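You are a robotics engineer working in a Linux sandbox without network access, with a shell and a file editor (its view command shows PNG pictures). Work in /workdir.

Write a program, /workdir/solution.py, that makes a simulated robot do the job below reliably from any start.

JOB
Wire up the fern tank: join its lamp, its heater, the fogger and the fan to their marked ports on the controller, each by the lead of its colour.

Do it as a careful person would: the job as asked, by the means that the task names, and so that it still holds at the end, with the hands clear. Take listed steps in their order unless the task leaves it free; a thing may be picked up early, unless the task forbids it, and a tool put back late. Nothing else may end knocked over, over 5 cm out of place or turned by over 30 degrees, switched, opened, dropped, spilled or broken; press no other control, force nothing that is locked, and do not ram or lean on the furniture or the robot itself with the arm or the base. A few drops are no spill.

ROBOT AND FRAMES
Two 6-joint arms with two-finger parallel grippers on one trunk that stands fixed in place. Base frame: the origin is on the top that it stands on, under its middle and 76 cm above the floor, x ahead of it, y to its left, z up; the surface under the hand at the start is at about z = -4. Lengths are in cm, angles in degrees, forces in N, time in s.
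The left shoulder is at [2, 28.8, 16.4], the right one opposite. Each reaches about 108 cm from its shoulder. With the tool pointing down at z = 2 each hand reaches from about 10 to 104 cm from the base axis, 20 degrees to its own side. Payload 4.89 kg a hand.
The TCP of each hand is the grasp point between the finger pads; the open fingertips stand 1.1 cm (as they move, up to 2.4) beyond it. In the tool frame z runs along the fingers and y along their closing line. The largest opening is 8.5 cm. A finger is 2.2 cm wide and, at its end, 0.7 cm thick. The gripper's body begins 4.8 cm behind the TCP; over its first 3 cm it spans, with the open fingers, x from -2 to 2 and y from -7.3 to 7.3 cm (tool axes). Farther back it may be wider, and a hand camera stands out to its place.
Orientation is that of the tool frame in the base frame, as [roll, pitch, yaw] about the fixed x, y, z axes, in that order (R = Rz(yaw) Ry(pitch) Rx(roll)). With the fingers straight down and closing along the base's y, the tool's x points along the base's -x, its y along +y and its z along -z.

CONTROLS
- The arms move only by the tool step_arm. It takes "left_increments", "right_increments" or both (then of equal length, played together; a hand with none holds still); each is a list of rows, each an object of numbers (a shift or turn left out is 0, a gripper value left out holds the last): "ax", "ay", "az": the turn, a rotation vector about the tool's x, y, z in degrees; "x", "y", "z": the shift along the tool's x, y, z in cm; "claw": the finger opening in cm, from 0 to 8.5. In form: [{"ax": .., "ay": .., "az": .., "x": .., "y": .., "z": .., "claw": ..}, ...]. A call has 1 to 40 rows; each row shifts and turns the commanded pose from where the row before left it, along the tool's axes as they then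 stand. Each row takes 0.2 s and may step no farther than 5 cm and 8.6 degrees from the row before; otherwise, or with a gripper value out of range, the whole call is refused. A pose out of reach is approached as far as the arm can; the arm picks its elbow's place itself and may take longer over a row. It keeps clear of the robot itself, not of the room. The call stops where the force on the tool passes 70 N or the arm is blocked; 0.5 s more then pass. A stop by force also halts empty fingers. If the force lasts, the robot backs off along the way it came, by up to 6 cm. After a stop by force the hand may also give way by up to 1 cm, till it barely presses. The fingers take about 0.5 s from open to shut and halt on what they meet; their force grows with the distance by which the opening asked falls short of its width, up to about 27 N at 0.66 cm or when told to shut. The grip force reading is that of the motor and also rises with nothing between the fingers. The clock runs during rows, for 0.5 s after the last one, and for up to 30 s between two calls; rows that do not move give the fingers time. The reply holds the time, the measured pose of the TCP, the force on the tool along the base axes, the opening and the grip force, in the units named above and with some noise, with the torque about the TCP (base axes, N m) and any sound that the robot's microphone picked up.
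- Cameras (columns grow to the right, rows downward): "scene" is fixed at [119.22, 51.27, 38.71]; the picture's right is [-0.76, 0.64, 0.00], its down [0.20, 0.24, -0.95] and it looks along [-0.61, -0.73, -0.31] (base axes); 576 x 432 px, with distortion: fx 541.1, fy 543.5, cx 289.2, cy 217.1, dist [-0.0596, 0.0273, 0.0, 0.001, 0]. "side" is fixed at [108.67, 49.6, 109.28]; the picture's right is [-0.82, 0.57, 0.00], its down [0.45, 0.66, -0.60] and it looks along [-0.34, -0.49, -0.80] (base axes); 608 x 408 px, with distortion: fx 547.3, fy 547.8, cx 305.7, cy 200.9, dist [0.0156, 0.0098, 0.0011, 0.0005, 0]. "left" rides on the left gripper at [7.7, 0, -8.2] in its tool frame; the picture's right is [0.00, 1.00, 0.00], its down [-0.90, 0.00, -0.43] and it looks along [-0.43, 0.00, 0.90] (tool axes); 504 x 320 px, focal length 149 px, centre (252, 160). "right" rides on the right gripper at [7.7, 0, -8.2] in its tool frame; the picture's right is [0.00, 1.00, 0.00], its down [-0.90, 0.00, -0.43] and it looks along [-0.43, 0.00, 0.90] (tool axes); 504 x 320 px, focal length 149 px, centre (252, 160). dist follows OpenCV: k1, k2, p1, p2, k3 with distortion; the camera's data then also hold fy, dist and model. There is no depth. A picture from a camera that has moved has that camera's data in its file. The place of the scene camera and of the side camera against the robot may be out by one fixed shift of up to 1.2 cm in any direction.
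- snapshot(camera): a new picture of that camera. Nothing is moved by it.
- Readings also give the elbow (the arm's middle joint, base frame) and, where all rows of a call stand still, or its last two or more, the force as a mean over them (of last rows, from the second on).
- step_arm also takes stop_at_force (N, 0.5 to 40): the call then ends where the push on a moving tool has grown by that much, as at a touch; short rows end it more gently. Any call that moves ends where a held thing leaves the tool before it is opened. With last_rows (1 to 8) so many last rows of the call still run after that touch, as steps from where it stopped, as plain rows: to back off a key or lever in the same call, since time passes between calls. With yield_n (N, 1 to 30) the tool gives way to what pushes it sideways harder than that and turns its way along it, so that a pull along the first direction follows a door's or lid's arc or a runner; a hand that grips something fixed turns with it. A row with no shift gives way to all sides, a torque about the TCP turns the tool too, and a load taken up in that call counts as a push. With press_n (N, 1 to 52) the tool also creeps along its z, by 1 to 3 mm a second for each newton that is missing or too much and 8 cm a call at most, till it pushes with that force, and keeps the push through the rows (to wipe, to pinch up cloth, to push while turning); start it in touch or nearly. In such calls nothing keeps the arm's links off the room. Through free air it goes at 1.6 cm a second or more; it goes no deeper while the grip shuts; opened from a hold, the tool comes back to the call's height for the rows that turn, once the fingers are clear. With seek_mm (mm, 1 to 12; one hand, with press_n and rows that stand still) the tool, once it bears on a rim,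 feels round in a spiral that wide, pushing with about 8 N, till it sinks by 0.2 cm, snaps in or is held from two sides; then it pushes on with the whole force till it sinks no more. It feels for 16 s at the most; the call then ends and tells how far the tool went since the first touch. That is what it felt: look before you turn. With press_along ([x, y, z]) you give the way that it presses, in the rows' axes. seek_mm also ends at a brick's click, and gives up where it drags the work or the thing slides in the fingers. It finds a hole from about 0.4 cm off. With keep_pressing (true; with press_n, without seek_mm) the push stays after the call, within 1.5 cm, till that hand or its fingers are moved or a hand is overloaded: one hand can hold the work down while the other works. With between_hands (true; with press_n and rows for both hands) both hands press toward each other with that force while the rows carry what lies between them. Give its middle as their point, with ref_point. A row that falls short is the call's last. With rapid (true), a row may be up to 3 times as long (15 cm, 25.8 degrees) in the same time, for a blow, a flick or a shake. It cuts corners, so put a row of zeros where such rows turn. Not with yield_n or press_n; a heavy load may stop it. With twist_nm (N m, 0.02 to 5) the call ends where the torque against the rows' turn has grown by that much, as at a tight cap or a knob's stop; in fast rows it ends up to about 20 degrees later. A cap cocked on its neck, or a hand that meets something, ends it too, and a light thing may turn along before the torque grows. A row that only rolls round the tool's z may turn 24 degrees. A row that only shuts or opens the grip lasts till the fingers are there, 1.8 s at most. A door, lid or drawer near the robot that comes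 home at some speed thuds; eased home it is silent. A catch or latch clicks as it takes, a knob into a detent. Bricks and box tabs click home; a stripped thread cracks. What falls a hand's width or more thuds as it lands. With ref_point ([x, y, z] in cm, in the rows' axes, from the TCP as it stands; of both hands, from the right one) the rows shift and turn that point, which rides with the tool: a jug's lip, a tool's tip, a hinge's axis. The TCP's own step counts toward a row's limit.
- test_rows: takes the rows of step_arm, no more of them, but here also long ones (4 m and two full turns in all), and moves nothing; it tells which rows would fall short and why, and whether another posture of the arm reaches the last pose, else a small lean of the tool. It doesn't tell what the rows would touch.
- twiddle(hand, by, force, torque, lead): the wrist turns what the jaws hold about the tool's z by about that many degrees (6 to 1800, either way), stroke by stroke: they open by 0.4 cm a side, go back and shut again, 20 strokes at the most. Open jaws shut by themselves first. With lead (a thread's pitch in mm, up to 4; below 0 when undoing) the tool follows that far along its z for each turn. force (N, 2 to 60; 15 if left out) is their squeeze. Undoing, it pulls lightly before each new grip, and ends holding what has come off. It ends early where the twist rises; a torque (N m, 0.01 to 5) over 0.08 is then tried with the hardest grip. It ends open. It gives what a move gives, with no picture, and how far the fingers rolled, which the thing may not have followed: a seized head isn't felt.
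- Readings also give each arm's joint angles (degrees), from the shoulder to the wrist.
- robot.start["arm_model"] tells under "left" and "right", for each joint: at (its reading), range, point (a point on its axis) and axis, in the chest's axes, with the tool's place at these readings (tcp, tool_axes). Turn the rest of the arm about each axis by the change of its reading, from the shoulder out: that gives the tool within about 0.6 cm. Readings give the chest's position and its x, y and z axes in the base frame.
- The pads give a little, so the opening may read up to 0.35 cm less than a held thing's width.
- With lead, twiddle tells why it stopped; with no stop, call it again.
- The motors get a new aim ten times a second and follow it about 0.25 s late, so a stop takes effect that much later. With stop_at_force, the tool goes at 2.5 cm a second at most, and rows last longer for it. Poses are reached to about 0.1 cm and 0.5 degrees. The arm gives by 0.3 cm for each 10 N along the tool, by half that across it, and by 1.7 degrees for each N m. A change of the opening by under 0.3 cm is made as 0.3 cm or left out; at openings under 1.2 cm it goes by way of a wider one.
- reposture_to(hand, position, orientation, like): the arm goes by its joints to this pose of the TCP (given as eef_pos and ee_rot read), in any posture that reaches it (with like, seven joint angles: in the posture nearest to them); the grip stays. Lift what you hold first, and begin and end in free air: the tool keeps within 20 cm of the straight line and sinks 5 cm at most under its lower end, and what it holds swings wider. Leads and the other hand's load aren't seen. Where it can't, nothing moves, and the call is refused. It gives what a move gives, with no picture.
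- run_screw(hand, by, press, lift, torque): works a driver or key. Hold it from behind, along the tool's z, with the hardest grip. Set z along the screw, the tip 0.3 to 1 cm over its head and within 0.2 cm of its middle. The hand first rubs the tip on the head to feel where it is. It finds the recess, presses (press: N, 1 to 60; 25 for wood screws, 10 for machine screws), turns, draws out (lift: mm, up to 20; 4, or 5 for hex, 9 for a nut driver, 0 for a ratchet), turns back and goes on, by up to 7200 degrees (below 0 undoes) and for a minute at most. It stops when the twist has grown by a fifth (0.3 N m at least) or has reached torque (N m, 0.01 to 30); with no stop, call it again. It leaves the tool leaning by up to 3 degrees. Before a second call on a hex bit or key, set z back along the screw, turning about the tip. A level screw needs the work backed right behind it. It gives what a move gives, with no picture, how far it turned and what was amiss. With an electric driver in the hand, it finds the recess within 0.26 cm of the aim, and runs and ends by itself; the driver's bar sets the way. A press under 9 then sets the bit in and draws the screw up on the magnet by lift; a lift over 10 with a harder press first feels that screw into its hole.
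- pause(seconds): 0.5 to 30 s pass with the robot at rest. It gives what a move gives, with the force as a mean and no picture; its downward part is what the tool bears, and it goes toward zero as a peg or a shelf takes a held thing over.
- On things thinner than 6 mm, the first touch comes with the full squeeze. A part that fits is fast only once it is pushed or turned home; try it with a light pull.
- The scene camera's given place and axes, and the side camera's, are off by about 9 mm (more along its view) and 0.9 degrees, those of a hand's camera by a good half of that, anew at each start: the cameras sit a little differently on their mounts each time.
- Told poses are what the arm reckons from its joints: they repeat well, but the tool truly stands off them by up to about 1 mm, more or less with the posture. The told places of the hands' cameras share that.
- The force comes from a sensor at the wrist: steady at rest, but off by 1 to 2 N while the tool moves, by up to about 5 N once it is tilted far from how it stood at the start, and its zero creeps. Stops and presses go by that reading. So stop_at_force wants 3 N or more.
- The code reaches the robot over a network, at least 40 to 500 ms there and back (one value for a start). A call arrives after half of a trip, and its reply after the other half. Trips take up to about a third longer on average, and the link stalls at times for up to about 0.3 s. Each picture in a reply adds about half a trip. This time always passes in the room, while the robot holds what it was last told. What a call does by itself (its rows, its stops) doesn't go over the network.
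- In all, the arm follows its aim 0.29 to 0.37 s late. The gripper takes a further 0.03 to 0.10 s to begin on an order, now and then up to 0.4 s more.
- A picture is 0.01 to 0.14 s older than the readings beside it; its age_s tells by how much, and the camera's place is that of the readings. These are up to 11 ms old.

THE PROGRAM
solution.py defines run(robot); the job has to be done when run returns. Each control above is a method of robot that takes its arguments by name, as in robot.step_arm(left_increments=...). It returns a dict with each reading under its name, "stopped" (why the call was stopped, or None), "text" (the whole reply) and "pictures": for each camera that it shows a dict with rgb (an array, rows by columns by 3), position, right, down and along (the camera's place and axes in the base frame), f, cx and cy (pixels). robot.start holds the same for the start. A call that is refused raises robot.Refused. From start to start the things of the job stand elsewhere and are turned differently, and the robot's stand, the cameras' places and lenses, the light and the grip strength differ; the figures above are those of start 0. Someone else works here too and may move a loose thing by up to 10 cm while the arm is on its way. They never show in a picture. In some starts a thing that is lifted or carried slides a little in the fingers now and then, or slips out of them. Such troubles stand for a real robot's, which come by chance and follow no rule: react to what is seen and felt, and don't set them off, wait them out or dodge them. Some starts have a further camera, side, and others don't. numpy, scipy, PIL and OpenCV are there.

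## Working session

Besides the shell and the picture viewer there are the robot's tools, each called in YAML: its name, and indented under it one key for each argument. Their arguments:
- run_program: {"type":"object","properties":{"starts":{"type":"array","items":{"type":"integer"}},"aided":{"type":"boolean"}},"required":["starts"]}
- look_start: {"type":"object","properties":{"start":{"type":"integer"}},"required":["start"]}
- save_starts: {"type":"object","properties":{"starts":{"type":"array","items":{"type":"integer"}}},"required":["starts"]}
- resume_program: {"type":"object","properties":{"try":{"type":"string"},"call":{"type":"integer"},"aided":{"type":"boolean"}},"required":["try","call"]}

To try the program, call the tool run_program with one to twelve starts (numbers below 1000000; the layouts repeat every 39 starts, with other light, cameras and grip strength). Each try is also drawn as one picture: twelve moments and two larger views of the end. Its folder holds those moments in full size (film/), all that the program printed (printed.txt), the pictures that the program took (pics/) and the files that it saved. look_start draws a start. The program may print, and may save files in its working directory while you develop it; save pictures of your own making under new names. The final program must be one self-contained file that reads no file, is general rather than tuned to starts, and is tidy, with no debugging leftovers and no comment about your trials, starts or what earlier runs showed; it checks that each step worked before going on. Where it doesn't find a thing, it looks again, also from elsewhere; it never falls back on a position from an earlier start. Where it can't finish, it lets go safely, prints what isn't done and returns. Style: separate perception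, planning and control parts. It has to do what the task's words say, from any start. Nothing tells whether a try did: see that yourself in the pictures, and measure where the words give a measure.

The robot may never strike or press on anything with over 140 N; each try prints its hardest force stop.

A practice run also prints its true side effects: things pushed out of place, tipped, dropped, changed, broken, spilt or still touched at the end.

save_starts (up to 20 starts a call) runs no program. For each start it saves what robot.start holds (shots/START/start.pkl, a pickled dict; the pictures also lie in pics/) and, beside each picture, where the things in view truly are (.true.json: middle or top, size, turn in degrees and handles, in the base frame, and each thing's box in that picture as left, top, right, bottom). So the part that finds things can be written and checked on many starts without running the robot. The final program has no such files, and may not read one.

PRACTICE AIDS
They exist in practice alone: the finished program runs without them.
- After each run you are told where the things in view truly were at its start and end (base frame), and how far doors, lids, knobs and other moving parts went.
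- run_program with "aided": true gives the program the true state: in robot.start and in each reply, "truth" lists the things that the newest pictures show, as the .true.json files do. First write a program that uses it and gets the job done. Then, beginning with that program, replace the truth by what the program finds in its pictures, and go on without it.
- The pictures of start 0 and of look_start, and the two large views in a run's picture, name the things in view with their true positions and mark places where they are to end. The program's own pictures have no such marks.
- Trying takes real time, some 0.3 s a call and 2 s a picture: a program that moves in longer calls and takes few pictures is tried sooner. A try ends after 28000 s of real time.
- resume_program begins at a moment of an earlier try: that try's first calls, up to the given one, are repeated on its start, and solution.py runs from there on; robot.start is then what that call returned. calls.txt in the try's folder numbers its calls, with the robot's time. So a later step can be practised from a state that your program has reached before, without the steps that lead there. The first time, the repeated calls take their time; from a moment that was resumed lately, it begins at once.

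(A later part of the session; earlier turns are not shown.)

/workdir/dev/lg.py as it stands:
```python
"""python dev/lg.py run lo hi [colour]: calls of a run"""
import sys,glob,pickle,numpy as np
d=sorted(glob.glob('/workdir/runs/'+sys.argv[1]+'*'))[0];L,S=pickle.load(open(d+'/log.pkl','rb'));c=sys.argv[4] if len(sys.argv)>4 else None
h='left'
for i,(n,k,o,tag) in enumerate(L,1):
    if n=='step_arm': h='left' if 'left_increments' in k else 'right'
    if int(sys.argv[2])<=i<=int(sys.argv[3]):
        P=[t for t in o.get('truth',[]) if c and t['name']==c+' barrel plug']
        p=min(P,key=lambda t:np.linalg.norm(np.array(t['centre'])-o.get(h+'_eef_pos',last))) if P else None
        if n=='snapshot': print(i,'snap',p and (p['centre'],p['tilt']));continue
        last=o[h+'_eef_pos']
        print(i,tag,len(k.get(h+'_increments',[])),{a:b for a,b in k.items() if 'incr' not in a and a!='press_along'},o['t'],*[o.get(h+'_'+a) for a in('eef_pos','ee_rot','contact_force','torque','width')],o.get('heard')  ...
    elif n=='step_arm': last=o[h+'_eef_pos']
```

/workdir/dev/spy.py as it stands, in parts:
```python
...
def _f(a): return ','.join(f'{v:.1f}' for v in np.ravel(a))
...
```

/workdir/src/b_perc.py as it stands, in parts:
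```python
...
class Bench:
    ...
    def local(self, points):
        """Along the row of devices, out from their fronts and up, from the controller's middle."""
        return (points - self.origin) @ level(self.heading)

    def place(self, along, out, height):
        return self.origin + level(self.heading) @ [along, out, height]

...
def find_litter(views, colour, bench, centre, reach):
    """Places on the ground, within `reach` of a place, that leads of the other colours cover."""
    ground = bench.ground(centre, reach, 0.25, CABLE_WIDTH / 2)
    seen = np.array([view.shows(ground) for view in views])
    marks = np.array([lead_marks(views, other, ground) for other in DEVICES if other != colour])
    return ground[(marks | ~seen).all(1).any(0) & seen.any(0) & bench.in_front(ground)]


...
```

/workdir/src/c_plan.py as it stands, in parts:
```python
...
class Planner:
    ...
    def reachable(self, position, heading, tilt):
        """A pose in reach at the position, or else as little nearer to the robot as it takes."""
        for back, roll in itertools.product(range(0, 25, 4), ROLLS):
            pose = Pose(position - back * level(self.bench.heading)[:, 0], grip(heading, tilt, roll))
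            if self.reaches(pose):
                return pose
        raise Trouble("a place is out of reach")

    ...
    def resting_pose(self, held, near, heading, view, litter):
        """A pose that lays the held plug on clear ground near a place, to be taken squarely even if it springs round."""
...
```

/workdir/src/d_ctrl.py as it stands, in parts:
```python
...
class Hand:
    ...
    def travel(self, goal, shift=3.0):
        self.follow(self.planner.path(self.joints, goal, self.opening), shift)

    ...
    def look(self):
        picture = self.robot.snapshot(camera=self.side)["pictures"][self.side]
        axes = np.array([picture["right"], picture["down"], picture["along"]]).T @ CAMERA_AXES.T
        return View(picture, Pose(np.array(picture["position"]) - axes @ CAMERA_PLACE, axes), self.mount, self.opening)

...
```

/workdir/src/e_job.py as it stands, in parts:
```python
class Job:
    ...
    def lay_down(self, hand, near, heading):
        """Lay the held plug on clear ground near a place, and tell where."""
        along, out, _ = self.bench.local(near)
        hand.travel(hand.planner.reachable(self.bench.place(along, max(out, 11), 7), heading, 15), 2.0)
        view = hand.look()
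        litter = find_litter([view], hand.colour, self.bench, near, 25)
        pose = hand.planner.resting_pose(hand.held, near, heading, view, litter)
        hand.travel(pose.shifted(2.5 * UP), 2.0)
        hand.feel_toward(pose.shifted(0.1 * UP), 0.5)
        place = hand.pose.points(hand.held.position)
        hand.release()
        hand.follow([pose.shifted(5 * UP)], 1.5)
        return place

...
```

View /workdir/dev/z.png

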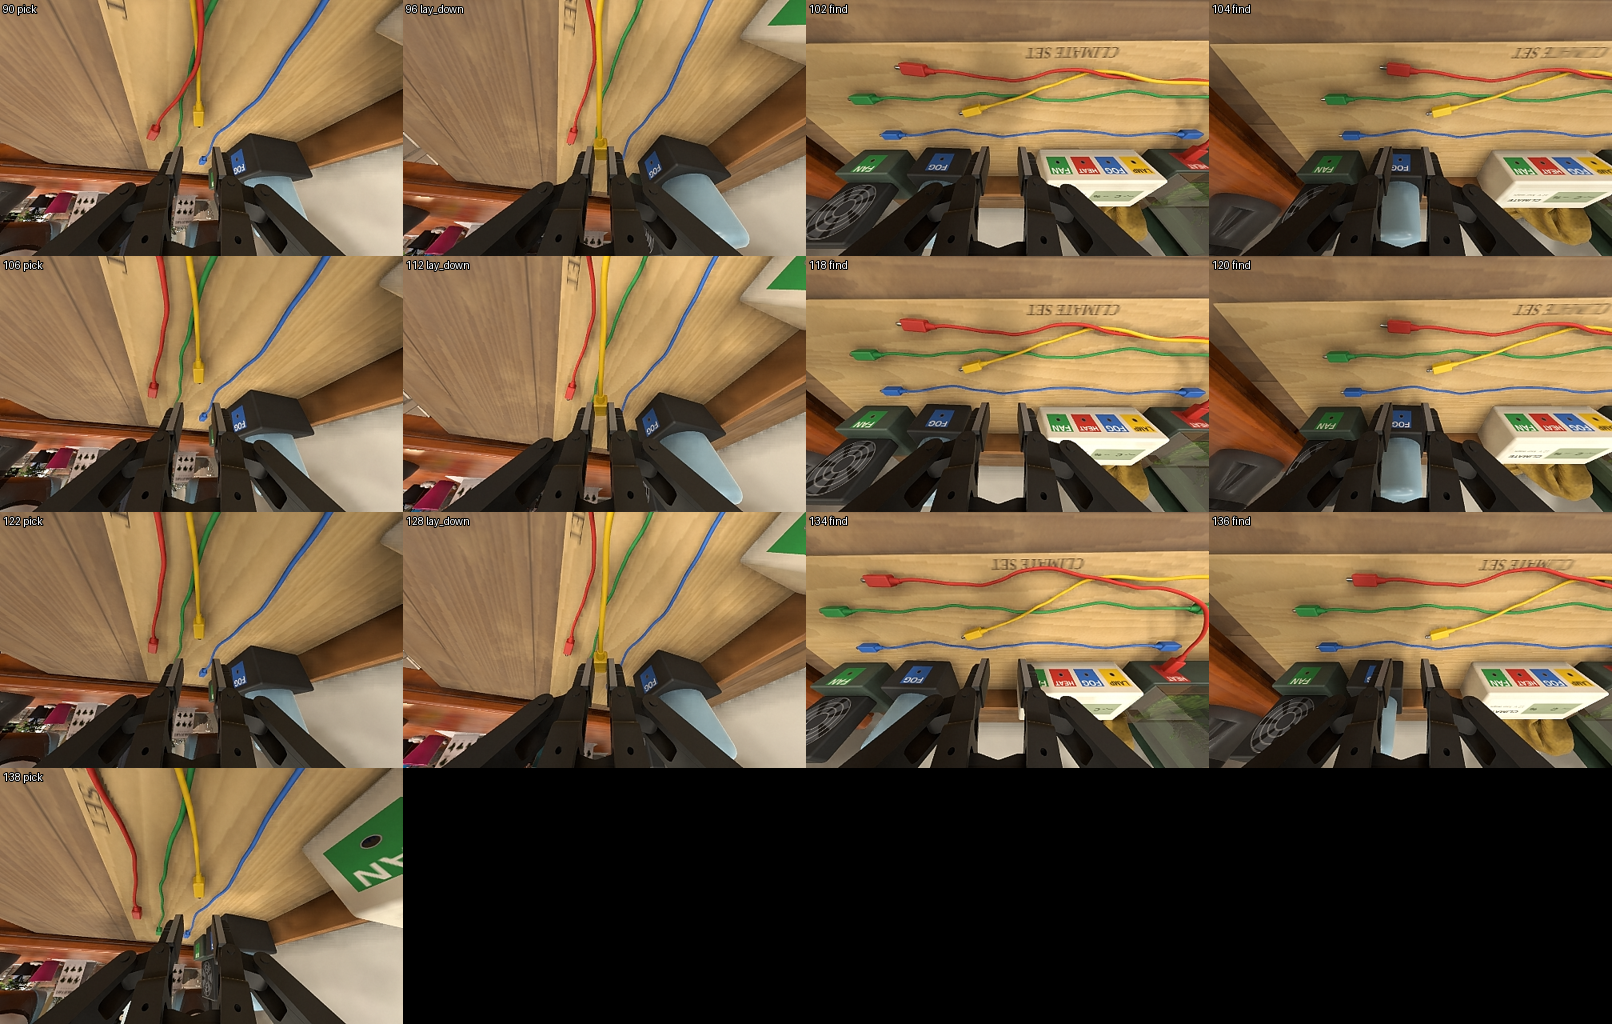

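```bash
cd /workdir; python - <<'EOF'
def sub(f,a,b):
    s=open(f).read();assert s.count(a)==1,(f,a,s.count(a));open(f,'w').write(s.replace(a,b))
sub('src/e_job.py','''        """Lay the held plug on clear ground near a place, and tell where."""
        along, out, _ = self.bench.local(near)
        hand.travel(hand.planner.reachable(self.bench.place(along, max(out, 11), 7), heading, 15), 2.0)
        view = hand.look()
        litter = find_litter([view], hand.colour, self.bench, near, 25)
        pose = hand.planner.resting_pose(hand.held, near, heading, view, litter)
''','''        """Lay the held plug on clear ground near a place, and tell where; two looks see round its own cable."""
        along, out, _ = self.bench.local(near)
        views = []
        for shift in (3, 0):
            hand.travel(hand.planner.reachable(self.bench.place(along + shift, max(out, 11) + shift, 7), heading, 15), 2.0)
            views.append(hand.look())
        litter = np.vstack([find_litter([view], hand.colour, self.bench, near, 25) for view in views])
        pose = hand.planner.resting_pose(hand.held, near, heading, views[-1], litter)
''')
EOF
python dev/lg.py 036_start4 290 300 green | cut -c1-230; grep -v SLID runs/036_start4/notes.txt | sed -n '/^#26/,/^#35/p'
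```

```text
290 pick 11 {} 484.9 [80.96, -16.11, 4.17] [180.0, 29.8, 80.7] [0.2, 1.4, 0.6] [-0.2, 0.02, -0.06] 2.39    ([69.0, -20.4, 0.4], 90)
291 pick 1 {} 486.1 [80.97, -16.11, 4.19] [179.9, 29.8, 80.7] [0.3, 1.7, 0.5] [-0.23, 0.05, -0.07] 2.81    ([69.0, -20.4, 0.4], 90)
292 snap ([69.0, -20.4, 0.4], 90)
293 pick 4 {} 487.9 [80.69, -16.08, 4.41] [174.4, 29.7, 66.4] [0.8, 0.9, 0.3] [-0.18, 0.09, -0.1] 2.81    ([69.0, -20.4, 0.4], 90)
294 snap ([69.0, -20.4, 0.4], 90)
295 pick 5 {} 490.2 [81.14, -16.12, 1.17] [173.6, 30.2, 64.3] [0.3, 2.4, 8.1] [-0.13, -0.05, -0.09] 2.83    ([69.0, -20.4, 0.4], 90)
296 pick 7 {'stop_at_force': 5.0} 492.4 [81.09, -16.06, -0.26] [174.6, 29.7, 64.7] [-1.0, 2.3, 3.3] [-0.26, 0.01, -0.09] 2.81 pop  stopped in row 7 (left hand): the force on the tool changed by as much as was asked; the c ([69.0, 
297 pick 1 {} 493.5 [81.11, -16.14, -0.2] [174.6, 29.7, 64.7] [1.2, 2.7, 3.5] [-0.17, 0.05, -0.07] 1.33    ([69.0, -20.4, 0.4], 90)
298 pick 6 {} 495.5 [80.73, -16.04, 4.29] [174.7, 29.7, 65.3] [0.5, 1.4, 0.7] [-0.17, 0.04, -0.06] 1.33    ([69.0, -20.4, 0.4], 90)
299 aim 17 {} 499.7 [52.29, -14.82, 5.48] [179.9, 30.1, 89.3] [1.0, 1.5, 0.2] [-0.22, 0.13, -0.14] 1.33    ([69.0, -20.4, 0.4], 90)
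300 snap ([69.0, -20.4, 0.4], 90)
#265 451s in controller's fogger port ('-1.5,0.1,0.1', 90)
#289 482s found blue 4.9,4.4 -99 sc 0.66 ('-0.1,0.0,0.1', 90)
#298 496s held True -0.1,-0.0,2.5 1.33 0.0,0.0,0.1,-0.0
#306 512s in fogger ('-1.0,0.0,0.1', 90)
#310 515s found green -42.5,13.6 -145 sc 0.82 ('0.0,0.1,0.1', 90)
#317 526s held True -0.1,-0.0,2.5 1.33 0.0,0.1,0.0,0.5
#325 540s in fan ('-1.3,0.0,0.1', 90)
#337 554s found yellow 6.4,1.9 -94 sc 0.45 ('-0.5,0.0,0.6', 106) ODD
#344 564s held True -0.1,-0.0,2.4 1.33 -0.5,-0.0,0.6,15.0
#353 575s found yellow 9.8,4.2 -71 sc 0.60 ('-0.1,0.0,0.1', 90)
```

```bash
cd /workdir; cp -r src old/src_037; dev/mk
```

```text
(no output)
```

run_program:
  starts: [0,2,6,9,10,12]
  aided: true

```text
start 0: the program ran to its end; ended at 490 s after 264 calls; force stops 0; side effects: none; picture: runs/037_start0/film.png
truly, at the start (base frame, cm): blue lead middle [65.7, -17.1, -2.7]; blue barrel plug middle [91.8, -17.3, -2.3], turned 80.0 degrees; blue barrel plug middle [39.6, -17.0, -2.3], turned -79.0 degrees; yellow lead middle [69.8, -13.7, -2.7]; yellow barrel plug middle [95.8, -13.9, -2.3], turned 83.0 degrees; yellow barrel plug middle [43.7, -13.6, -2.3], turned -79.0 degrees; green lead middle [65.7, -10.3, -2.7]; green barrel plug middle [91.8, -10.5, -2.3], turned 87.0 degrees; green barrel plug middle [39.7, -10.2, -2.3], turned -81.0 degrees; red lead middle [69.8, -7.0, -2.7]; red barrel plug middle [95.9, -7.1, -2.3], turned 86.0 degrees; red barrel plug middle [43.7, -6.8, -2.3], turned -76.0 degrees; fogger middle [47.7, -26.2, 6.0], turned 180.0 degrees; airing fan middle [35.2, -26.1, 3.9], turned 180.0 degrees; climate set board middle [67.7, -18.3, -1.2], turned 180.0 degrees; controller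 middle [75.7, -26.4, 0.5], turned 180.0 degrees
truly, at the end (base frame, cm): blue lead middle [62.8, -8.2, -1.5]; blue barrel plug middle [78.0, -20.0, 0.4], turned 180.0 degrees; blue barrel plug middle [47.7, -19.8, 0.0], turned 179.0 degrees; yellow lead middle [89.0, -7.9, 3.0]; yellow barrel plug middle [92.7, -20.1, 13.4], turned -2.0 degrees; yellow barrel plug middle [82.5, -20.1, 0.4], turned 176.0 degrees; green lead middle [52.4, -9.1, -1.7]; green barrel plug middle [69.0, -20.0, 0.4], turned -137.0 degrees; green barrel plug middle [35.2, -19.8, 0.0], turned -126.0 degrees; red lead middle [81.6, -7.2, -1.8]; red barrel plug middle [92.7, -20.1, -0.4], turned -3.0 degrees; red barrel plug middle [73.5, -20.0, 0.4], turned 29.0 degrees; fern tank middle [98.2, -26.6, 6.5], turned 180.0 degrees; dial middle [125.0, -41.0, 16.8], turned to 0.0 degrees (shut 0.0, open 355.0); kitchen timer middle [125.0, -41.0, 13.7], turned -180.0 degrees; yellow t-shirt middle [92.9, -46.0, -0.8], its own corners (two of the hem, then the upper outer ends) [[92.5, -38.1, -3.9], [93.3, -45.3, -3.9], [83.1, -50.9, -3.9], [100.6, -40.5, -3.9]], the middle of its top edge [90.7, -54.4, -3.5], 20% lying open
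truly, parts that move: kitchen scale tare button slides from 0 (shut) to 2 (open) mm: -0 at the start, -0 to -0 on the way, -0 at the end; dial turns from 0 (shut) to 355 (open) degrees: 0 at the start, 0 to 0 on the way, 0 at the end
Taking the yellow lead again: the plug needs a better grasp.
All four leads are plugged in at both ends.
end 489.7 s 264 calls; filled 8

start 2: the program ran to its end; ended at 407 s after 246 calls; force stops 0; side effects: none; picture: runs/037_start2/film.png
truly, at the start (base frame, cm): blue lead middle [66.7, -17.6, -2.7]; blue barrel plug middle [92.8, -17.2, -2.3], turned 58.0 degrees; blue barrel plug middle [40.6, -17.9, -2.3], turned -68.0 degrees; yellow lead middle [70.7, -14.1, -2.7]; yellow barrel plug middle [96.7, -13.8, -2.3], turned 74.0 degrees; yellow barrel plug middle [44.6, -14.5, -2.3], turned -64.0 degrees; green lead middle [66.6, -10.7, -2.7]; green barrel plug middle [92.7, -10.4, -2.3], turned 84.0 degrees; green barrel plug middle [40.6, -11.1, -2.3], turned -57.0 degrees; red lead middle [70.6, -7.3, -2.7]; red barrel plug middle [96.7, -7.0, -2.3], turned 84.0 degrees; red barrel plug middle [44.5, -7.7, -2.3], turned -36.0 degrees; fogger middle [49.0, -26.6, 6.0], turned 178.0 degrees; airing fan middle [36.3, -27.2, 3.9], turned -179.0 degrees; climate set board middle [68.7, -18.7, -1.2], turned -179.0 degrees; controller middle [76.8, -26.6, 0.5], turned -179.0 degrees
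truly, at the end (base frame, cm): blue lead middle [63.8, -8.6, -1.5]; blue barrel plug middle [79.0, -20.2, 0.4], turned -180.0 degrees; blue barrel plug middle [49.1, -20.5, 0.0], turned 179.0 degrees; yellow lead middle [90.2, -7.9, 3.0]; yellow barrel plug middle [93.8, -20.0, 13.4], turned 0.0 degrees; yellow barrel plug middle [83.5, -20.2, 0.4], turned 175.0 degrees; green lead middle [53.1, -9.8, -1.8]; green barrel plug middle [70.0, -20.4, 0.4], turned -15.0 degrees; green barrel plug middle [36.3, -20.8, 0.0], turned 34.0 degrees; red lead middle [82.5, -7.3, -1.8]; red barrel plug middle [93.8, -20.0, -0.4], turned -1.0 degrees; red barrel plug middle [74.5, -20.3, 0.4], turned 61.0 degrees; fern tank middle [99.4, -26.4, 6.5], turned -179.0 degrees; dial middle [125.0, -41.0, 16.8], turned to 0.0 degrees (shut 0.0, open 355.0); kitchen timer middle [125.0, -41.0, 13.7], turned -180.0 degrees; yellow t-shirt middle [92.9, -46.0, -0.8], its own corners (two of the hem, then the upper outer ends) [[92.5, -38.1, -3.9], [93.3, -45.3, -3.9], [83.1, -50.9, -3.9], [100.6, -40.5, -3.9]], the middle of its top edge [90.7, -54.4, -3.5], 20% lying open
truly, parts that move: dial turns from 0 (shut) to 355 (open) degrees: 0 at the start, 0 to 0 on the way, 0 at the end
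All four leads are plugged in at both ends.
end 407.1 s 246 calls; filled 8

start 6: the program ran to its end; ended at 441 s after 250 calls; force stops 0; side effects: none; picture: runs/037_start6/film.png
truly, at the start (base frame, cm): blue lead middle [67.1, -17.9, -2.7]; blue barrel plug middle [93.1, -18.3, -2.3], turned 79.0 degrees; blue barrel plug middle [41.0, -17.6, -2.3], turned -79.0 degrees; yellow lead middle [71.1, -14.5, -2.7]; yellow barrel plug middle [97.2, -14.9, -2.3], turned 83.0 degrees; yellow barrel plug middle [45.0, -14.2, -2.3], turned -79.0 degrees; green lead middle [67.1, -11.1, -2.7]; green barrel plug middle [93.2, -11.5, -2.3], turned 87.0 degrees; green barrel plug middle [41.1, -10.8, -2.3], turned -82.0 degrees; red lead middle [71.2, -7.8, -2.7]; red barrel plug middle [97.3, -8.1, -2.3], turned 85.0 degrees; red barrel plug middle [45.1, -7.4, -2.3], turned -76.0 degrees; airing fan middle [36.4, -26.7, 3.9], turned 179.0 degrees; fogger middle [48.9, -26.9, 6.0], turned 179.0 degrees; climate set board middle [69.0, -19.1, -1.2], turned 179.0 degrees
truly, at the end (base frame, cm): blue lead middle [64.2, -9.0, -1.5]; blue barrel plug middle [79.3, -20.9, 0.4], turned 179.0 degrees; blue barrel plug middle [49.0, -20.5, 0.0], turned 179.0 degrees; yellow lead middle [90.3, -8.8, 3.0]; yellow barrel plug middle [94.0, -21.0, 13.4], turned -2.0 degrees; yellow barrel plug middle [83.8, -21.0, 0.4], turned 178.0 degrees; green lead middle [53.8, -9.8, -1.8]; green barrel plug middle [70.3, -20.8, 0.4], turned -111.0 degrees; green barrel plug middle [36.5, -20.3, 0.0], turned 169.0 degrees; red lead middle [83.0, -8.1, -1.8]; red barrel plug middle [94.0, -21.0, -0.4], turned -2.0 degrees; red barrel plug middle [74.8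, -20.8, 0.4], turned 137.0 degrees; fern tank middle [99.4, -27.6, 6.5], turned 179.0 degrees; dial middle [125.0, -41.0, 16.8], turned to 0.0 degrees (shut 0.0, open 355.0); kitchen timer middle [125.0, -41.0, 13.7], turned -180.0 degrees; yellow t-shirt middle [93.0, -46.0, -0.8], its own corners (two of the hem, then the upper outer ends) [[92.5, -38.1, -3.9], [93.3, -45.3, -3.9], [83.1, -50.9, -3.9], [100.6, -40.5, -3.9]], the middle of its top edge [90.7, -54.3, -3.5], 20% lying open
truly, parts that move: kitchen scale tare button slides from 0 (shut) to 2 (open) mm: -0 at the start, -0 to -0 on the way, -0 at the end; dial turns from 0 (shut) to 355 (open) degrees: 0 at the start, 0 to 0 on the way, 0 at the end
All four leads are plugged in at both ends.
end 441.4 s 250 calls; filled 8

start 9: the program ran to its end; ended at 405 s after 246 calls; force stops 0; side effects: none; picture: runs/037_start9/film.png
truly, at the start (base frame, cm): blue lead middle [66.9, -16.9, -2.7]; blue barrel plug middle [92.9, -16.7, -2.3], turned 24.0 degrees; blue barrel plug middle [40.8, -17.1, -2.3], turned -60.0 degrees; yellow lead middle [70.9, -13.4, -2.7]; yellow barrel plug middle [96.9, -13.3, -2.3], turned 64.0 degrees; yellow barrel plug middle [44.8, -13.7, -2.3], turned -51.0 degrees; green lead middle [66.8, -10.1, -2.7]; green barrel plug middle [92.9, -9.9, -2.3], turned 80.0 degrees; green barrel plug middle [40.7, -10.3, -2.3], turned -13.0 degrees; red lead middle [70.8, -6.7, -2.7]; red barrel plug middle [96.8, -6.5, -2.3], turned 83.0 degrees; red barrel plug middle [44.7, -6.9, -2.3], turned 7.0 degrees; fogger middle [49.1, -25.6, 6.0], turned 178.0 degrees; airing fan middle [36.4, -26.4, 3.9], turned -180.0 degrees; climate set board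 middle [68.9, -18.1, -1.2], turned -180.0 degrees; controller middle [76.9, -26.0, 0.5], turned -180.0 degrees
truly, at the end (base frame, cm): blue lead middle [64.1, -7.8, -1.5]; blue barrel plug middle [79.1, -19.6, 0.4], turned -180.0 degrees; blue barrel plug middle [49.4, -19.7, 0.0], turned 179.0 degrees; yellow lead middle [90.4, -7.3, 3.0]; yellow barrel plug middle [93.9, -19.5, 13.4], turned 0.0 degrees; yellow barrel plug middle [83.6, -19.6, 0.4], turned 174.0 degrees; green lead middle [53.4, -9.1, -1.8]; green barrel plug middle [70.1, -19.7, 0.4], turned -42.0 degrees; green barrel plug middle [36.4, -20.0, 0.0], turned -97.0 degrees; red lead middle [82.8, -6.7, -1.8]; red barrel plug middle [93.9, -19.5, -0.4], turned -1.0 degrees; red barrel plug middle [74.6, -19.7, 0.4], turned 27.0 degrees; fern tank middle [99.4, -25.9, 6.5], turned -180.0 degrees; dial middle [125.0, -41.0, 16.8], turned to 0.0 degrees (shut 0.0, open 355.0); kitchen timer middle [125.0, -41.0, 13.7], turned -180.0 degrees; yellow t-shirt middle [92.9, -46.0, -0.8], its own corners (two of the hem, then the upper outer ends) [[92.5, -38.1, -3.9], [93.3, -45.3, -3.9], [83.1, -50.9, -3.9], [100.6, -40.5, -3.9]], the middle of its top edge [90.7, -54.4, -3.5], 20% lying open
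truly, parts that move: kitchen scale tare button slides from 0 (shut) to 2 (open) mm: -0 at the start, -0 to -0 on the way, -0 at the end; dial turns from 0 (shut) to 355 (open) degrees: 0 at the start, 0 to 0 on the way, 0 at the end
 ! #179 lay_down  row 7 ( 
All four leads are plugged in at both ends.
end 404.9 s 246 calls; filled 8

start 10: the program ran to its end; ended at 439 s after 266 calls; force stops 0; side effects: none; picture: runs/037_start10/film.png
truly, at the start (base frame, cm): blue lead middle [65.9, -16.9, -2.7]; blue barrel plug middle [92.0, -18.1, -2.3], turned -94.0 degrees; blue barrel plug middle [39.9, -15.8, -2.3], turned 81.0 degrees; yellow lead middle [70.1, -13.7, -2.7]; yellow barrel plug middle [96.1, -14.9, -2.3], turned -95.0 degrees; yellow barrel plug middle [44.0, -12.6, -2.3], turned 81.0 degrees; green lead middle [66.2, -10.1, -2.7]; green barrel plug middle [92.3, -11.3, -2.3], turned -96.0 degrees; green barrel plug middle [40.2, -9.0, -2.3], turned 82.0 degrees; red lead middle [70.4, -6.9, -2.7]; red barrel plug middle [96.4, -8.1, -2.3], turned -96.0 degrees; red barrel plug middle [44.3, -5.8, -2.3], turned 81.0 degrees; fogger middle [48.0, -24.9, 6.0], turned 173.0 degrees; airing fan middle [35.1, -24.8, 3.9], turned 177.0 degrees; climate set board middle [67.9, -18.2, -1.2], turned 177.0 degrees; controller middle [75.5, -26.6, 0.5], turned 177.0 degrees
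truly, at the end (base frame, cm): blue lead middle [61.6, -8.6, -1.3]; blue barrel plug middle [78.0, -20.3, 0.4], turned 178.0 degrees; blue barrel plug middle [48.5, -18.7, 0.1], turned 176.0 degrees; yellow lead middle [89.7, -8.6, 3.0]; yellow barrel plug middle [92.8, -20.9, 13.4], turned -4.0 degrees; yellow barrel plug middle [82.5, -20.5, 0.4], turned 174.0 degrees; green lead middle [53.4, -8.6, -1.5]; green barrel plug middle [69.0, -19.9, 0.4], turned -153.0 degrees; green barrel plug middle [35.3, -18.4, 0.0], turned -161.0 degrees; red lead middle [82.1, -7.6, -1.8]; red barrel plug middle [92.8, -20.9, -0.4], turned -5.0 degrees; red barrel plug middle [73.5, -20.1, 0.4], turned 8.0 degrees; fern tank middle [98.0, -27.6, 6.5], turned 177.0 degrees; dial middle [125.0, -41.0, 16.8], turned to 0.0 degrees (shut 0.0, open 355.0); kitchen timer middle [125.0, -41.0, 13.7], turned -180.0 degrees; yellow t-shirt middle [92.9, -46.0, -0.8], its own corners (two of the hem, then the upper outer ends) [[92.5, -38.1, -3.9], [93.3, -45.3, -3.9], [83.1, -50.9, -3.9], [100.6, -40.5, -3.9]], the middle of its top edge [90.7, -54.4, -3.5], 20% lying open
truly, parts that move: dial turns from 0 (shut) to 355 (open) degrees: 0 at the start, 0 to 0 on the way, 0 at the end
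Taking the yellow lead again: the plug needs a better grasp.
 ! #234 insert  row 13  
 ! #235 insert snap  
All four leads are plugged in at both ends.
end 439.0 s 266 calls; filled 8

start 12: the program ran to its end; ended at 447 s after 272 calls; force stops 0; side effects: none; picture: runs/037_start12/film.png
truly, at the start (base frame, cm): blue lead middle [61.2, -22.8, -2.7]; blue barrel plug middle [87.2, -22.2, -2.3], turned 82.0 degrees; blue barrel plug middle [35.1, -23.4, -2.3], turned -77.0 degrees; yellow lead middle [65.1, -19.2, -2.7]; yellow barrel plug middle [91.2, -18.7, -2.3], turned 85.0 degrees; yellow barrel plug middle [39.0, -19.9, -2.3], turned -77.0 degrees; green lead middle [61.0, -15.9, -2.7]; green barrel plug middle [87.1, -15.4, -2.3], turned 89.0 degrees; green barrel plug middle [34.9, -16.6, -2.3], turned -80.0 degrees; red lead middle [64.9, -12.5, -2.7]; red barrel plug middle [91.0, -11.9, -2.3], turned 87.0 degrees; red barrel plug middle [38.9, -13.1, -2.3], turned -74.0 degrees; fogger middle [43.4, -32.4, 6.0], turned -179.0 degrees; airing fan middle [30.9, -32.7, 3.9], turned -179.0 degrees; climate set board middle [63.2, -23.9, -1.2], turned -179.0 degrees; controller middle [71.4, -31.7, 0.5], turned -179.0 degrees
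truly, at the end (base frame, cm): blue lead middle [57.9, -13.9, -1.5]; blue barrel plug middle [73.5, -25.3, 0.4], turned -179.0 degrees; blue barrel plug middle [43.2, -26.0, 0.0], turned -179.0 degrees; yellow lead middle [84.6, -12.4, 3.7]; yellow barrel plug middle [88.2, -24.9, 13.4], turned -3.0 degrees; yellow barrel plug middle [78.0, -25.2, 0.4], turned -179.0 degrees; green lead middle [47.6, -15.1, -1.7]; green barrel plug middle [64.5, -25.5, 0.4], turned -89.0 degrees; green barrel plug middle [30.7, -26.3, 0.0], turned -78.0 degrees; red lead middle [77.4, -12.1, -1.7]; red barrel plug middle [88.2, -24.9, -0.4], turned -50.0 degrees; red barrel plug middle [69.0, -25.4, 0.4], turned 142.0 degrees; fern tank middle [93.9, -31.2, 6.5], turned -179.0 degrees; dial middle [120.0, -46.0, 16.8], turned to 0.0 degrees (shut 0.0, open 355.0); kitchen timer middle [120.0, -46.0, 13.7], turned -180.0 degrees; yellow t-shirt middle [88.0, -51.0, -0.8], its own corners (two of the hem, then the upper outer ends) [[87.5, -43.1, -3.9], [88.3, -50.3, -3.9], [78.1, -55.9, -3.9], [95.6, -45.5, -3.9]], the middle of its top edge [85.7, -59.3, -3.5], 20% lying open
truly, parts that move: dial turns from 0 (shut) to 355 (open) degrees: 0 at the start, 0 to 0 on the way, 0 at the end
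Taking the yellow lead again: the plug needs a better grasp.
All four leads are plugged in at both ends.
end 446.8 s 272 calls; filled 8
```

```bash
cd /workdir; cat > dev/fault2.py <<'EOF'

_run3=run
def run(robot):
    global find_bench,calibrate_mount
    fb,cm=find_bench,calibrate_mount;n=[0];fails=1+int(abs(robot.start['left_eef_pos'][0]*100))%2
    def fb2(v):
        n[0]+=1;b=fb(v);print(' survey',n[0],b is not None);return b if n[0]>fails else None
    def cm2(v):
        m,q=cm(v);print(' cal %.2f'%q,_f(m.position));return m,q/10
    find_bench,calibrate_mount=fb2,cm2
    _run3(robot)
EOF
cat src/[a-e]_*.py dev/spy.py dev/fault2.py > solution.py; python -c "import solution"
```

```text
(no output)
```

run_program:
  starts: [11,13,14,26]
  aided: true

```text
start 11: the program ran to its end; ended at 585 s after 298 calls; force stops 0; side effects: none; picture: runs/038_start11/film.png
truly, at the start (base frame, cm): blue lead middle [66.4, -17.0, -2.7]; blue barrel plug middle [92.5, -18.3, -2.3], turned 77.0 degrees; blue barrel plug middle [40.4, -15.7, -2.3], turned -81.0 degrees; yellow lead middle [70.6, -13.8, -2.7]; yellow barrel plug middle [96.6, -15.1, -2.3], turned 81.0 degrees; yellow barrel plug middle [44.5, -12.5, -2.3], turned -81.0 degrees; green lead middle [66.7, -10.2, -2.7]; green barrel plug middle [92.8, -11.5, -2.3], turned 85.0 degrees; green barrel plug middle [40.7, -9.0, -2.3], turned -84.0 degrees; red lead middle [70.9, -7.0, -2.7]; red barrel plug middle [96.9, -8.3, -2.3], turned 83.0 degrees; red barrel plug middle [44.9, -5.8, -2.3], turned -78.0 degrees; airing fan middle [35.5, -24.7, 3.9], turned 177.0 degrees; fogger middle [48.0, -25.3, 6.0], turned 177.0 degrees; climate set board middle [68.3, -18.3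, -1.2], turned 177.0 degrees; controller middle [75.9, -26.7, 0.5], turned 177.0 degrees
truly, at the end (base frame, cm): blue lead middle [63.8, -8.0, -1.5]; blue barrel plug middle [78.5, -20.4, 0.4], turned 177.0 degrees; blue barrel plug middle [48.3, -19.0, 0.0], turned 177.0 degrees; yellow lead middle [90.5, -8.8, 3.0]; yellow barrel plug middle [93.3, -21.1, 13.4], turned -4.0 degrees; yellow barrel plug middle [83.0, -20.7, 0.4], turned 174.0 degrees; green lead middle [53.6, -8.4, -1.7]; green barrel plug middle [69.5, -20.0, 0.4], turned -57.0 degrees; green barrel plug middle [35.8, -18.4, 0.0], turned -2.0 degrees; red lead middle [82.8, -7.7, -1.8]; red barrel plug middle [93.3, -21.1, -0.4], turned -5.0 degrees; red barrel plug middle [74.0, -20.2, 0.4], turned 12.0 degrees; fern tank middle [98.4, -27.8, 6.5], turned 177.0 degrees; dial middle [125.0, -41.0, 16.8], turned to 0.0 degrees (shut 0.0, open 355.0); kitchen timer middle [125.0, -41.0, 13.7], turned -180.0 degrees; yellow t-shirt middle [93.0, -46.0, -0.8], its own corners (two of the hem, then the upper outer ends) [[92.5, -38.1, -3.9], [93.3, -45.3, -3.9], [83.1, -50.9, -3.9], [100.6, -40.5, -3.9]], the middle of its top edge [90.7, -54.3, -3.5], 20% lying open
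truly, parts that move: kitchen scale tare button slides from 0 (shut) to 2 (open) mm: -0 at the start, -0 to -0 on the way, -0 at the end; dial turns from 0 (shut) to 355 (open) degrees: 0 at the start, 0 to 0 on the way, 0 at the end
 cal 0.63 7.9,1.1,-7.8
 cal 0.39 8.0,1.0,-7.8
 cal 0.65 8.0,1.0,-7.8
 survey 1 True
 survey 2 True
 cal 0.50 7.4,0.1,-7.5
 cal 0.47 7.4,0.1,-7.5
 cal 0.54 7.5,0.1,-7.5
Taking the yellow lead again: the plug needs a better grasp.
All four leads are plugged in at both ends.
end 584.5 s 298 calls; filled 8

start 13: the program ran to its end; ended at 536 s after 300 calls; force stops 0; side effects: none; picture: runs/038_start13/film.png
truly, at the start (base frame, cm): blue lead middle [60.9, -21.3, -2.7]; blue barrel plug middle [87.0, -21.8, -2.3], turned 79.0 degrees; blue barrel plug middle [34.9, -20.8, -2.3], turned -80.0 degrees; yellow lead middle [65.0, -18.0, -2.7]; yellow barrel plug middle [91.1, -18.5, -2.3], turned 83.0 degrees; yellow barrel plug middle [38.9, -17.5, -2.3], turned -80.0 degrees; green lead middle [61.0, -14.5, -2.7]; green barrel plug middle [87.1, -15.0, -2.3], turned 87.0 degrees; green barrel plug middle [35.0, -14.0, -2.3], turned -82.0 degrees; red lead middle [65.1, -11.2, -2.7]; red barrel plug middle [91.2, -11.7, -2.3], turned 85.0 degrees; red barrel plug middle [39.1, -10.7, -2.3], turned -77.0 degrees; fogger middle [42.8, -30.2, 6.0], turned 179.0 degrees; airing fan middle [30.3, -30.0, 3.9], turned 179.0 degrees; climate set board middle [62.9, -22.6, -1.2], turned 179.0 degrees; controller middle [70.8, -30.7, 0.5], turned 179.0 degrees
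truly, at the end (base frame, cm): blue lead middle [58.1, -12.4, -1.6]; blue barrel plug middle [73.1, -24.4, 0.4], turned 179.0 degrees; blue barrel plug middle [42.9, -23.8, 0.0], turned 179.0 degrees; yellow lead middle [84.6, -11.9, 3.7]; yellow barrel plug middle [87.9, -24.6, 13.4], turned -8.0 degrees; yellow barrel plug middle [77.6, -24.5, 0.4], turned 179.0 degrees; green lead middle [47.7, -13.2, -1.7]; green barrel plug middle [64.1, -24.2, 0.4], turned -14.0 degrees; green barrel plug middle [30.4, -23.6, 0.0], turned -147.0 degrees; red lead middle [76.5, -11.6, -1.8]; red barrel plug middle [87.9, -24.6, -0.4], turned -72.0 degrees; red barrel plug middle [68.6, -24.3, 0.4], turned 7.0 degrees; fern tank middle [93.3, -31.1, 6.5], turned 179.0 degrees; dial middle [120.0, -46.0, 16.8], turned to 0.0 degrees (shut 0.0, open 355.0); kitchen timer middle [120.0, -46.0, 13.7], turned -180.0 degrees; yellow t-shirt middle [88.0, -51.0, -0.8], its own corners (two of the hem, then the upper outer ends) [[87.5, -43.1, -3.9], [88.3, -50.3, -3.9], [78.1, -55.9, -3.9], [95.6, -45.5, -3.9]], the middle of its top edge [85.7, -59.3, -3.5], 20% lying open
truly, parts that move: dial turns from 0 (shut) to 355 (open) degrees: 0 at the start, 0 to 0 on the way, 0 at the end
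 cal 0.59 7.7,-0.2,-8.8
 cal 0.40 7.6,-0.2,-8.8
 cal 0.63 7.6,-0.2,-8.8
 survey 1 True
 survey 2 True
 cal 0.54 7.8,-0.1,-6.4
 cal 0.47 7.8,-0.1,-6.4
 cal 0.57 7.8,-0.1,-6.4
Taking the yellow lead again: the plug needs a better grasp.
All four leads are plugged in at both ends.
end 535.5 s 300 calls; filled 8

start 14: the program ran to its end; ended at 513 s after 274 calls; force stops 0; side effects: none; picture: runs/038_start14/film.png
truly, at the start (base frame, cm): blue lead middle [67.5, -17.1, -2.7]; blue barrel plug middle [93.5, -17.5, -2.3], turned -47.0 degrees; blue barrel plug middle [41.4, -16.8, -2.3], turned -8.0 degrees; yellow lead middle [71.6, -13.7, -2.7]; yellow barrel plug middle [97.6, -14.1, -2.3], turned -6.0 degrees; yellow barrel plug middle [45.4, -13.4, -2.3], turned 35.0 degrees; green lead middle [67.5, -10.3, -2.7]; green barrel plug middle [93.6, -10.7, -2.3], turned 37.0 degrees; green barrel plug middle [41.5, -10.0, -2.3], turned 72.0 degrees; red lead middle [71.6, -7.0, -2.7]; red barrel plug middle [97.7, -7.3, -2.3], turned 75.0 degrees; red barrel plug middle [45.5, -6.6, -2.3], turned 65.0 degrees; fogger middle [49.5, -25.7, 6.0], turned 178.0 degrees; airing fan middle [36.9, -25.9, 3.9], turned 179.0 degrees; climate set board middle [69.5, -18.4, -1.2], turned 179.0 degrees; controller middle [77.4, -26.5, 0.5], turned 179.0 degrees
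truly, at the end (base frame, cm): blue lead middle [64.8, -8.1, -1.6]; blue barrel plug middle [79.7, -20.1, 0.4], turned 179.0 degrees; blue barrel plug middle [49.7, -19.6, 0.0], turned 178.0 degrees; yellow lead middle [90.8, -8.0, 3.0]; yellow barrel plug middle [94.4, -20.2, 13.4], turned -2.0 degrees; yellow barrel plug middle [84.2, -20.2, 0.4], turned 177.0 degrees; green lead middle [54.2, -9.0, -1.7]; green barrel plug middle [70.7, -20.0, 0.4], turned -171.0 degrees; green barrel plug middle [36.9, -19.6, 0.0], turned -16.0 degrees; red lead middle [83.5, -7.3, -1.8]; red barrel plug middle [94.4, -20.2, -0.4], turned -2.0 degrees; red barrel plug middle [75.2, -20.1, 0.4], turned 103.0 degrees; fern tank middle [99.9, -26.8, 6.5], turned 179.0 degrees; dial middle [125.0, -41.0, 16.8], turned to 0.0 degrees (shut 0.0, open 355.0); kitchen timer middle [125.0, -41.0, 13.7], turned -180.0 degrees; yellow t-shirt middle [92.9, -46.0, -0.8], its own corners (two of the hem, then the upper outer ends) [[92.5, -38.1, -3.9], [93.3, -45.3, -3.9], [83.1, -50.9, -3.9], [100.6, -40.5, -3.9]], the middle of its top edge [90.7, -54.4, -3.5], 20% lying open
truly, parts that move: kitchen scale tare button slides from 0 (shut) to 2 (open) mm: -0 at the start, -0 to -0 on the way, -0 at the end; dial turns from 0 (shut) to 355 (open) degrees: 0 at the start, 0 to 0 on the way, 0 at the end
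 cal 0.59 7.2,-0.4,-8.0
 cal 0.50 7.2,-0.4,-8.0
 cal 0.64 7.2,-0.4,-8.0
 survey 1 True
 survey 2 True
 cal 0.52 7.5,0.6,-9.2
 cal 0.46 7.5,0.6,-9.3
 cal 0.57 7.5,0.6,-9.2
 ! #207 lay_down  row 7 ( 
All four leads are plugged in at both ends.
end 512.6 s 274 calls; filled 8

start 26: the program ran to its end; ended at 687 s after 308 calls; force stops 0; side effects: none; picture: runs/038_start26/film.png
truly, at the start (base frame, cm): blue lead middle [61.2, -22.5, -2.7]; blue barrel plug middle [87.2, -22.2, -2.3], turned 81.0 degrees; blue barrel plug middle [35.1, -22.7, -2.3], turned -78.0 degrees; yellow lead middle [65.2, -19.0, -2.7]; yellow barrel plug middle [91.2, -18.8, -2.3], turned 84.0 degrees; yellow barrel plug middle [39.1, -19.2, -2.3], turned -78.0 degrees; green lead middle [61.1, -15.6, -2.7]; green barrel plug middle [87.2, -15.4, -2.3], turned 88.0 degrees; green barrel plug middle [35.0, -15.9, -2.3], turned -80.0 degrees; red lead middle [65.1, -12.2, -2.7]; red barrel plug middle [91.1, -12.0, -2.3], turned 87.0 degrees; red barrel plug middle [39.0, -12.4, -2.3], turned -75.0 degrees; airing fan middle [30.7, -31.9, 3.9], turned -180.0 degrees; fogger middle [43.2, -31.8, 6.0], turned -180.0 degrees; climate set board middle [63.2, -23.6, -1.2], turned -180.0 degrees
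truly, at the end (base frame, cm): blue lead middle [58.1, -13.6, -1.6]; blue barrel plug middle [73.4, -25.2, 0.4], turned -179.0 degrees; blue barrel plug middle [43.2, -25.4, 0.0], turned -180.0 degrees; yellow lead middle [84.8, -12.4, 3.8]; yellow barrel plug middle [88.2, -25.0, 13.4], turned -7.0 degrees; yellow barrel plug middle [77.9, -25.2, 0.4], turned -180.0 degrees; green lead middle [48.0, -14.6, -1.7]; green barrel plug middle [64.4, -25.3, 0.4], turned -153.0 degrees; green barrel plug middle [30.7, -25.5, 0.0], turned -178.0 degrees; red lead middle [76.6, -12.3, -1.8]; red barrel plug middle [88.2, -25.0, -0.4], turned -35.0 degrees; red barrel plug middle [68.9, -25.2, 0.4], turned 29.0 degrees; fern tank middle [93.7, -31.4, 6.5], turned -180.0 degrees; dial middle [120.0, -46.0, 16.8], turned to 0.0 degrees (shut 0.0, open 355.0); kitchen timer middle [120.0, -46.0, 13.7], turned -180.0 degrees; yellow t-shirt middle [87.9, -51.0, -0.8], its own corners (two of the hem, then the upper outer ends) [[87.5, -43.1, -3.9], [88.3, -50.3, -3.9], [78.1, -55.9, -3.9], [95.6, -45.5, -3.9]], the middle of its top edge [85.7, -59.4, -3.5], 20% lying open
truly, parts that move: kitchen scale tare button slides from 0 (shut) to 2 (open) mm: -0 at the start, -0 to -0 on the way, -0 at the end; dial turns from 0 (shut) to 355 (open) degrees: 0 at the start, 0 to 0 on the way, 0 at the end
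 cal 0.60 8.4,0.1,-8.1
 cal 0.42 8.3,0.1,-8.2
 cal 0.68 8.4,0.1,-8.1
 survey 1 True
 survey 2 True
 survey 3 True
 cal 0.47 8.5,0.1,-8.6
 cal 0.41 8.4,0.2,-8.7
 cal 0.49 8.5,0.2,-8.6
Taking the yellow lead again: the plug needs a better grasp.
All four leads are plugged in at both ends.
end 687.0 s 308 calls; filled 8
```

```bash
cd /workdir; cat src/[a-e]_*.py > solution.py; awk 'length>120{print FILENAME":"FNR": "length" "$0}' src/*.py; python - <<'EOF'
import ast,re,collections
s=open('/workdir/solution.py').read();t=ast.parse(s)
words=collections.Counter(re.findall(r'\w+',s))
for n in ast.walk(t):
    if isinstance(n,(ast.FunctionDef,ast.ClassDef)) and words[n.name]<2: print('unused def',n.name)
for n in t.body:
    if isinstance(n,ast.Assign):
        for x in n.targets:
            if words[x.id]<2: print('unused const',x.id)
    if isinstance(n,(ast.Import,ast.ImportFrom)):
        for a in n.names:
            if words[a.asname or a.name]<2: print('unused import',a.name)
for f in ast.walk(t):
    if isinstance(f,ast.FunctionDef):
        st={x.id for x in ast.walk(f) if isinstance(x,ast.Name) and isinstance(x.ctx,ast.Store)}|{a.arg for a in f.args.args}
        ld={x.id for x in ast.walk(f) if isinstance(x,ast.Name) and isinstance(x.ctx,ast.Load)}
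        u={x for x in st-ld if not x.startswith('_') and x!='self'}
        if u: print(f.name,u)
print(len(s.splitlines()), re.findall(r'\n\n\n\n',s).__len__())
EOF
grep -n -i "start\b\|starts\|trial\|debug\|run " solution.py | cut -c1-150
```

```text
src/b_perc.py:427: 121     points = np.array([socket.hole + np.dstack([0 * across, across, height]) @ level(heading).T for heading in headings])
src/b_perc.py:466: 121         return np.concatenate([*((view.project(places[k]) - pixel) / 0.3 for view, k, pixel in sights), change / doubts])
src/c_plan.py:44: 122 GRASP_ANGLES = sorted(itertools.product((0, 8, -8, 16, -16, 24, -24), range(-25, 26, 5), np.arange(GRASP_TILT, -31, -15)),
src/c_plan.py:192: 121         """A pose that lays the held plug on clear ground near a place, to be taken squarely even if it springs round."""
src/d_ctrl.py:39: 122         return Pose(self.reading("eef_pos"), Rotation.from_euler("xyz", self.reading("ee_rot"), degrees=True).as_matrix())
src/e_job.py:133: 128         for shift, lane in ((0, np.clip(out - 2, 9, 26)), (0, 24), (-16, 9), (16, 9), (-16, 24), (16, 24), (-32, 14), (32, 14)):
src/e_job.py:243: 123             hand.travel(hand.planner.reachable(self.bench.place(along + shift, max(out, 11) + shift, 7), heading, 15), 2.0)
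unused def run
label_points {'points'}
1307 0
270:def climb(score, start, steps):
271:    """The parameters near `start` with the highest score."""
272:    start, steps = np.asarray(start, float), np.asarray(steps, float)
273:    simplex = np.vstack([np.zeros(len(start)), np.eye(len(start))])
274:    found = minimize(lambda k: -score(start + k * steps), simplex[0], method="Nelder-Mead",
276:    return start + found.x * steps
580:        trial, places = moved(change), holes + change[6:].reshape(-1, 3)
582:            view.remount(trial)
640:# Positions of the left hand, clear of the right one where that starts.
808:        start = self.kinematics.forward(joints)[0]
809:        needed = min(1.5, self.clearance([start, goal], opening) - 0.2)
811:            stops = [start, goal] if out is None else [start, self.in_lane(start, out), self.in_lane(goal, out), goal]
867:        self.robot, self.side, self.reply = robot, side, robot.start
868:        self.kinematics = Kinematics(robot.start["arm_model"][side], np.array(robot.start["chest position"]),
905:        """Rows that lead through the poses with a soft start and end, at most `shift` and `angle` each."""
1147:        """Pick up the loose plug nearest to a place and do something with it; start afresh after a mishap."""
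```

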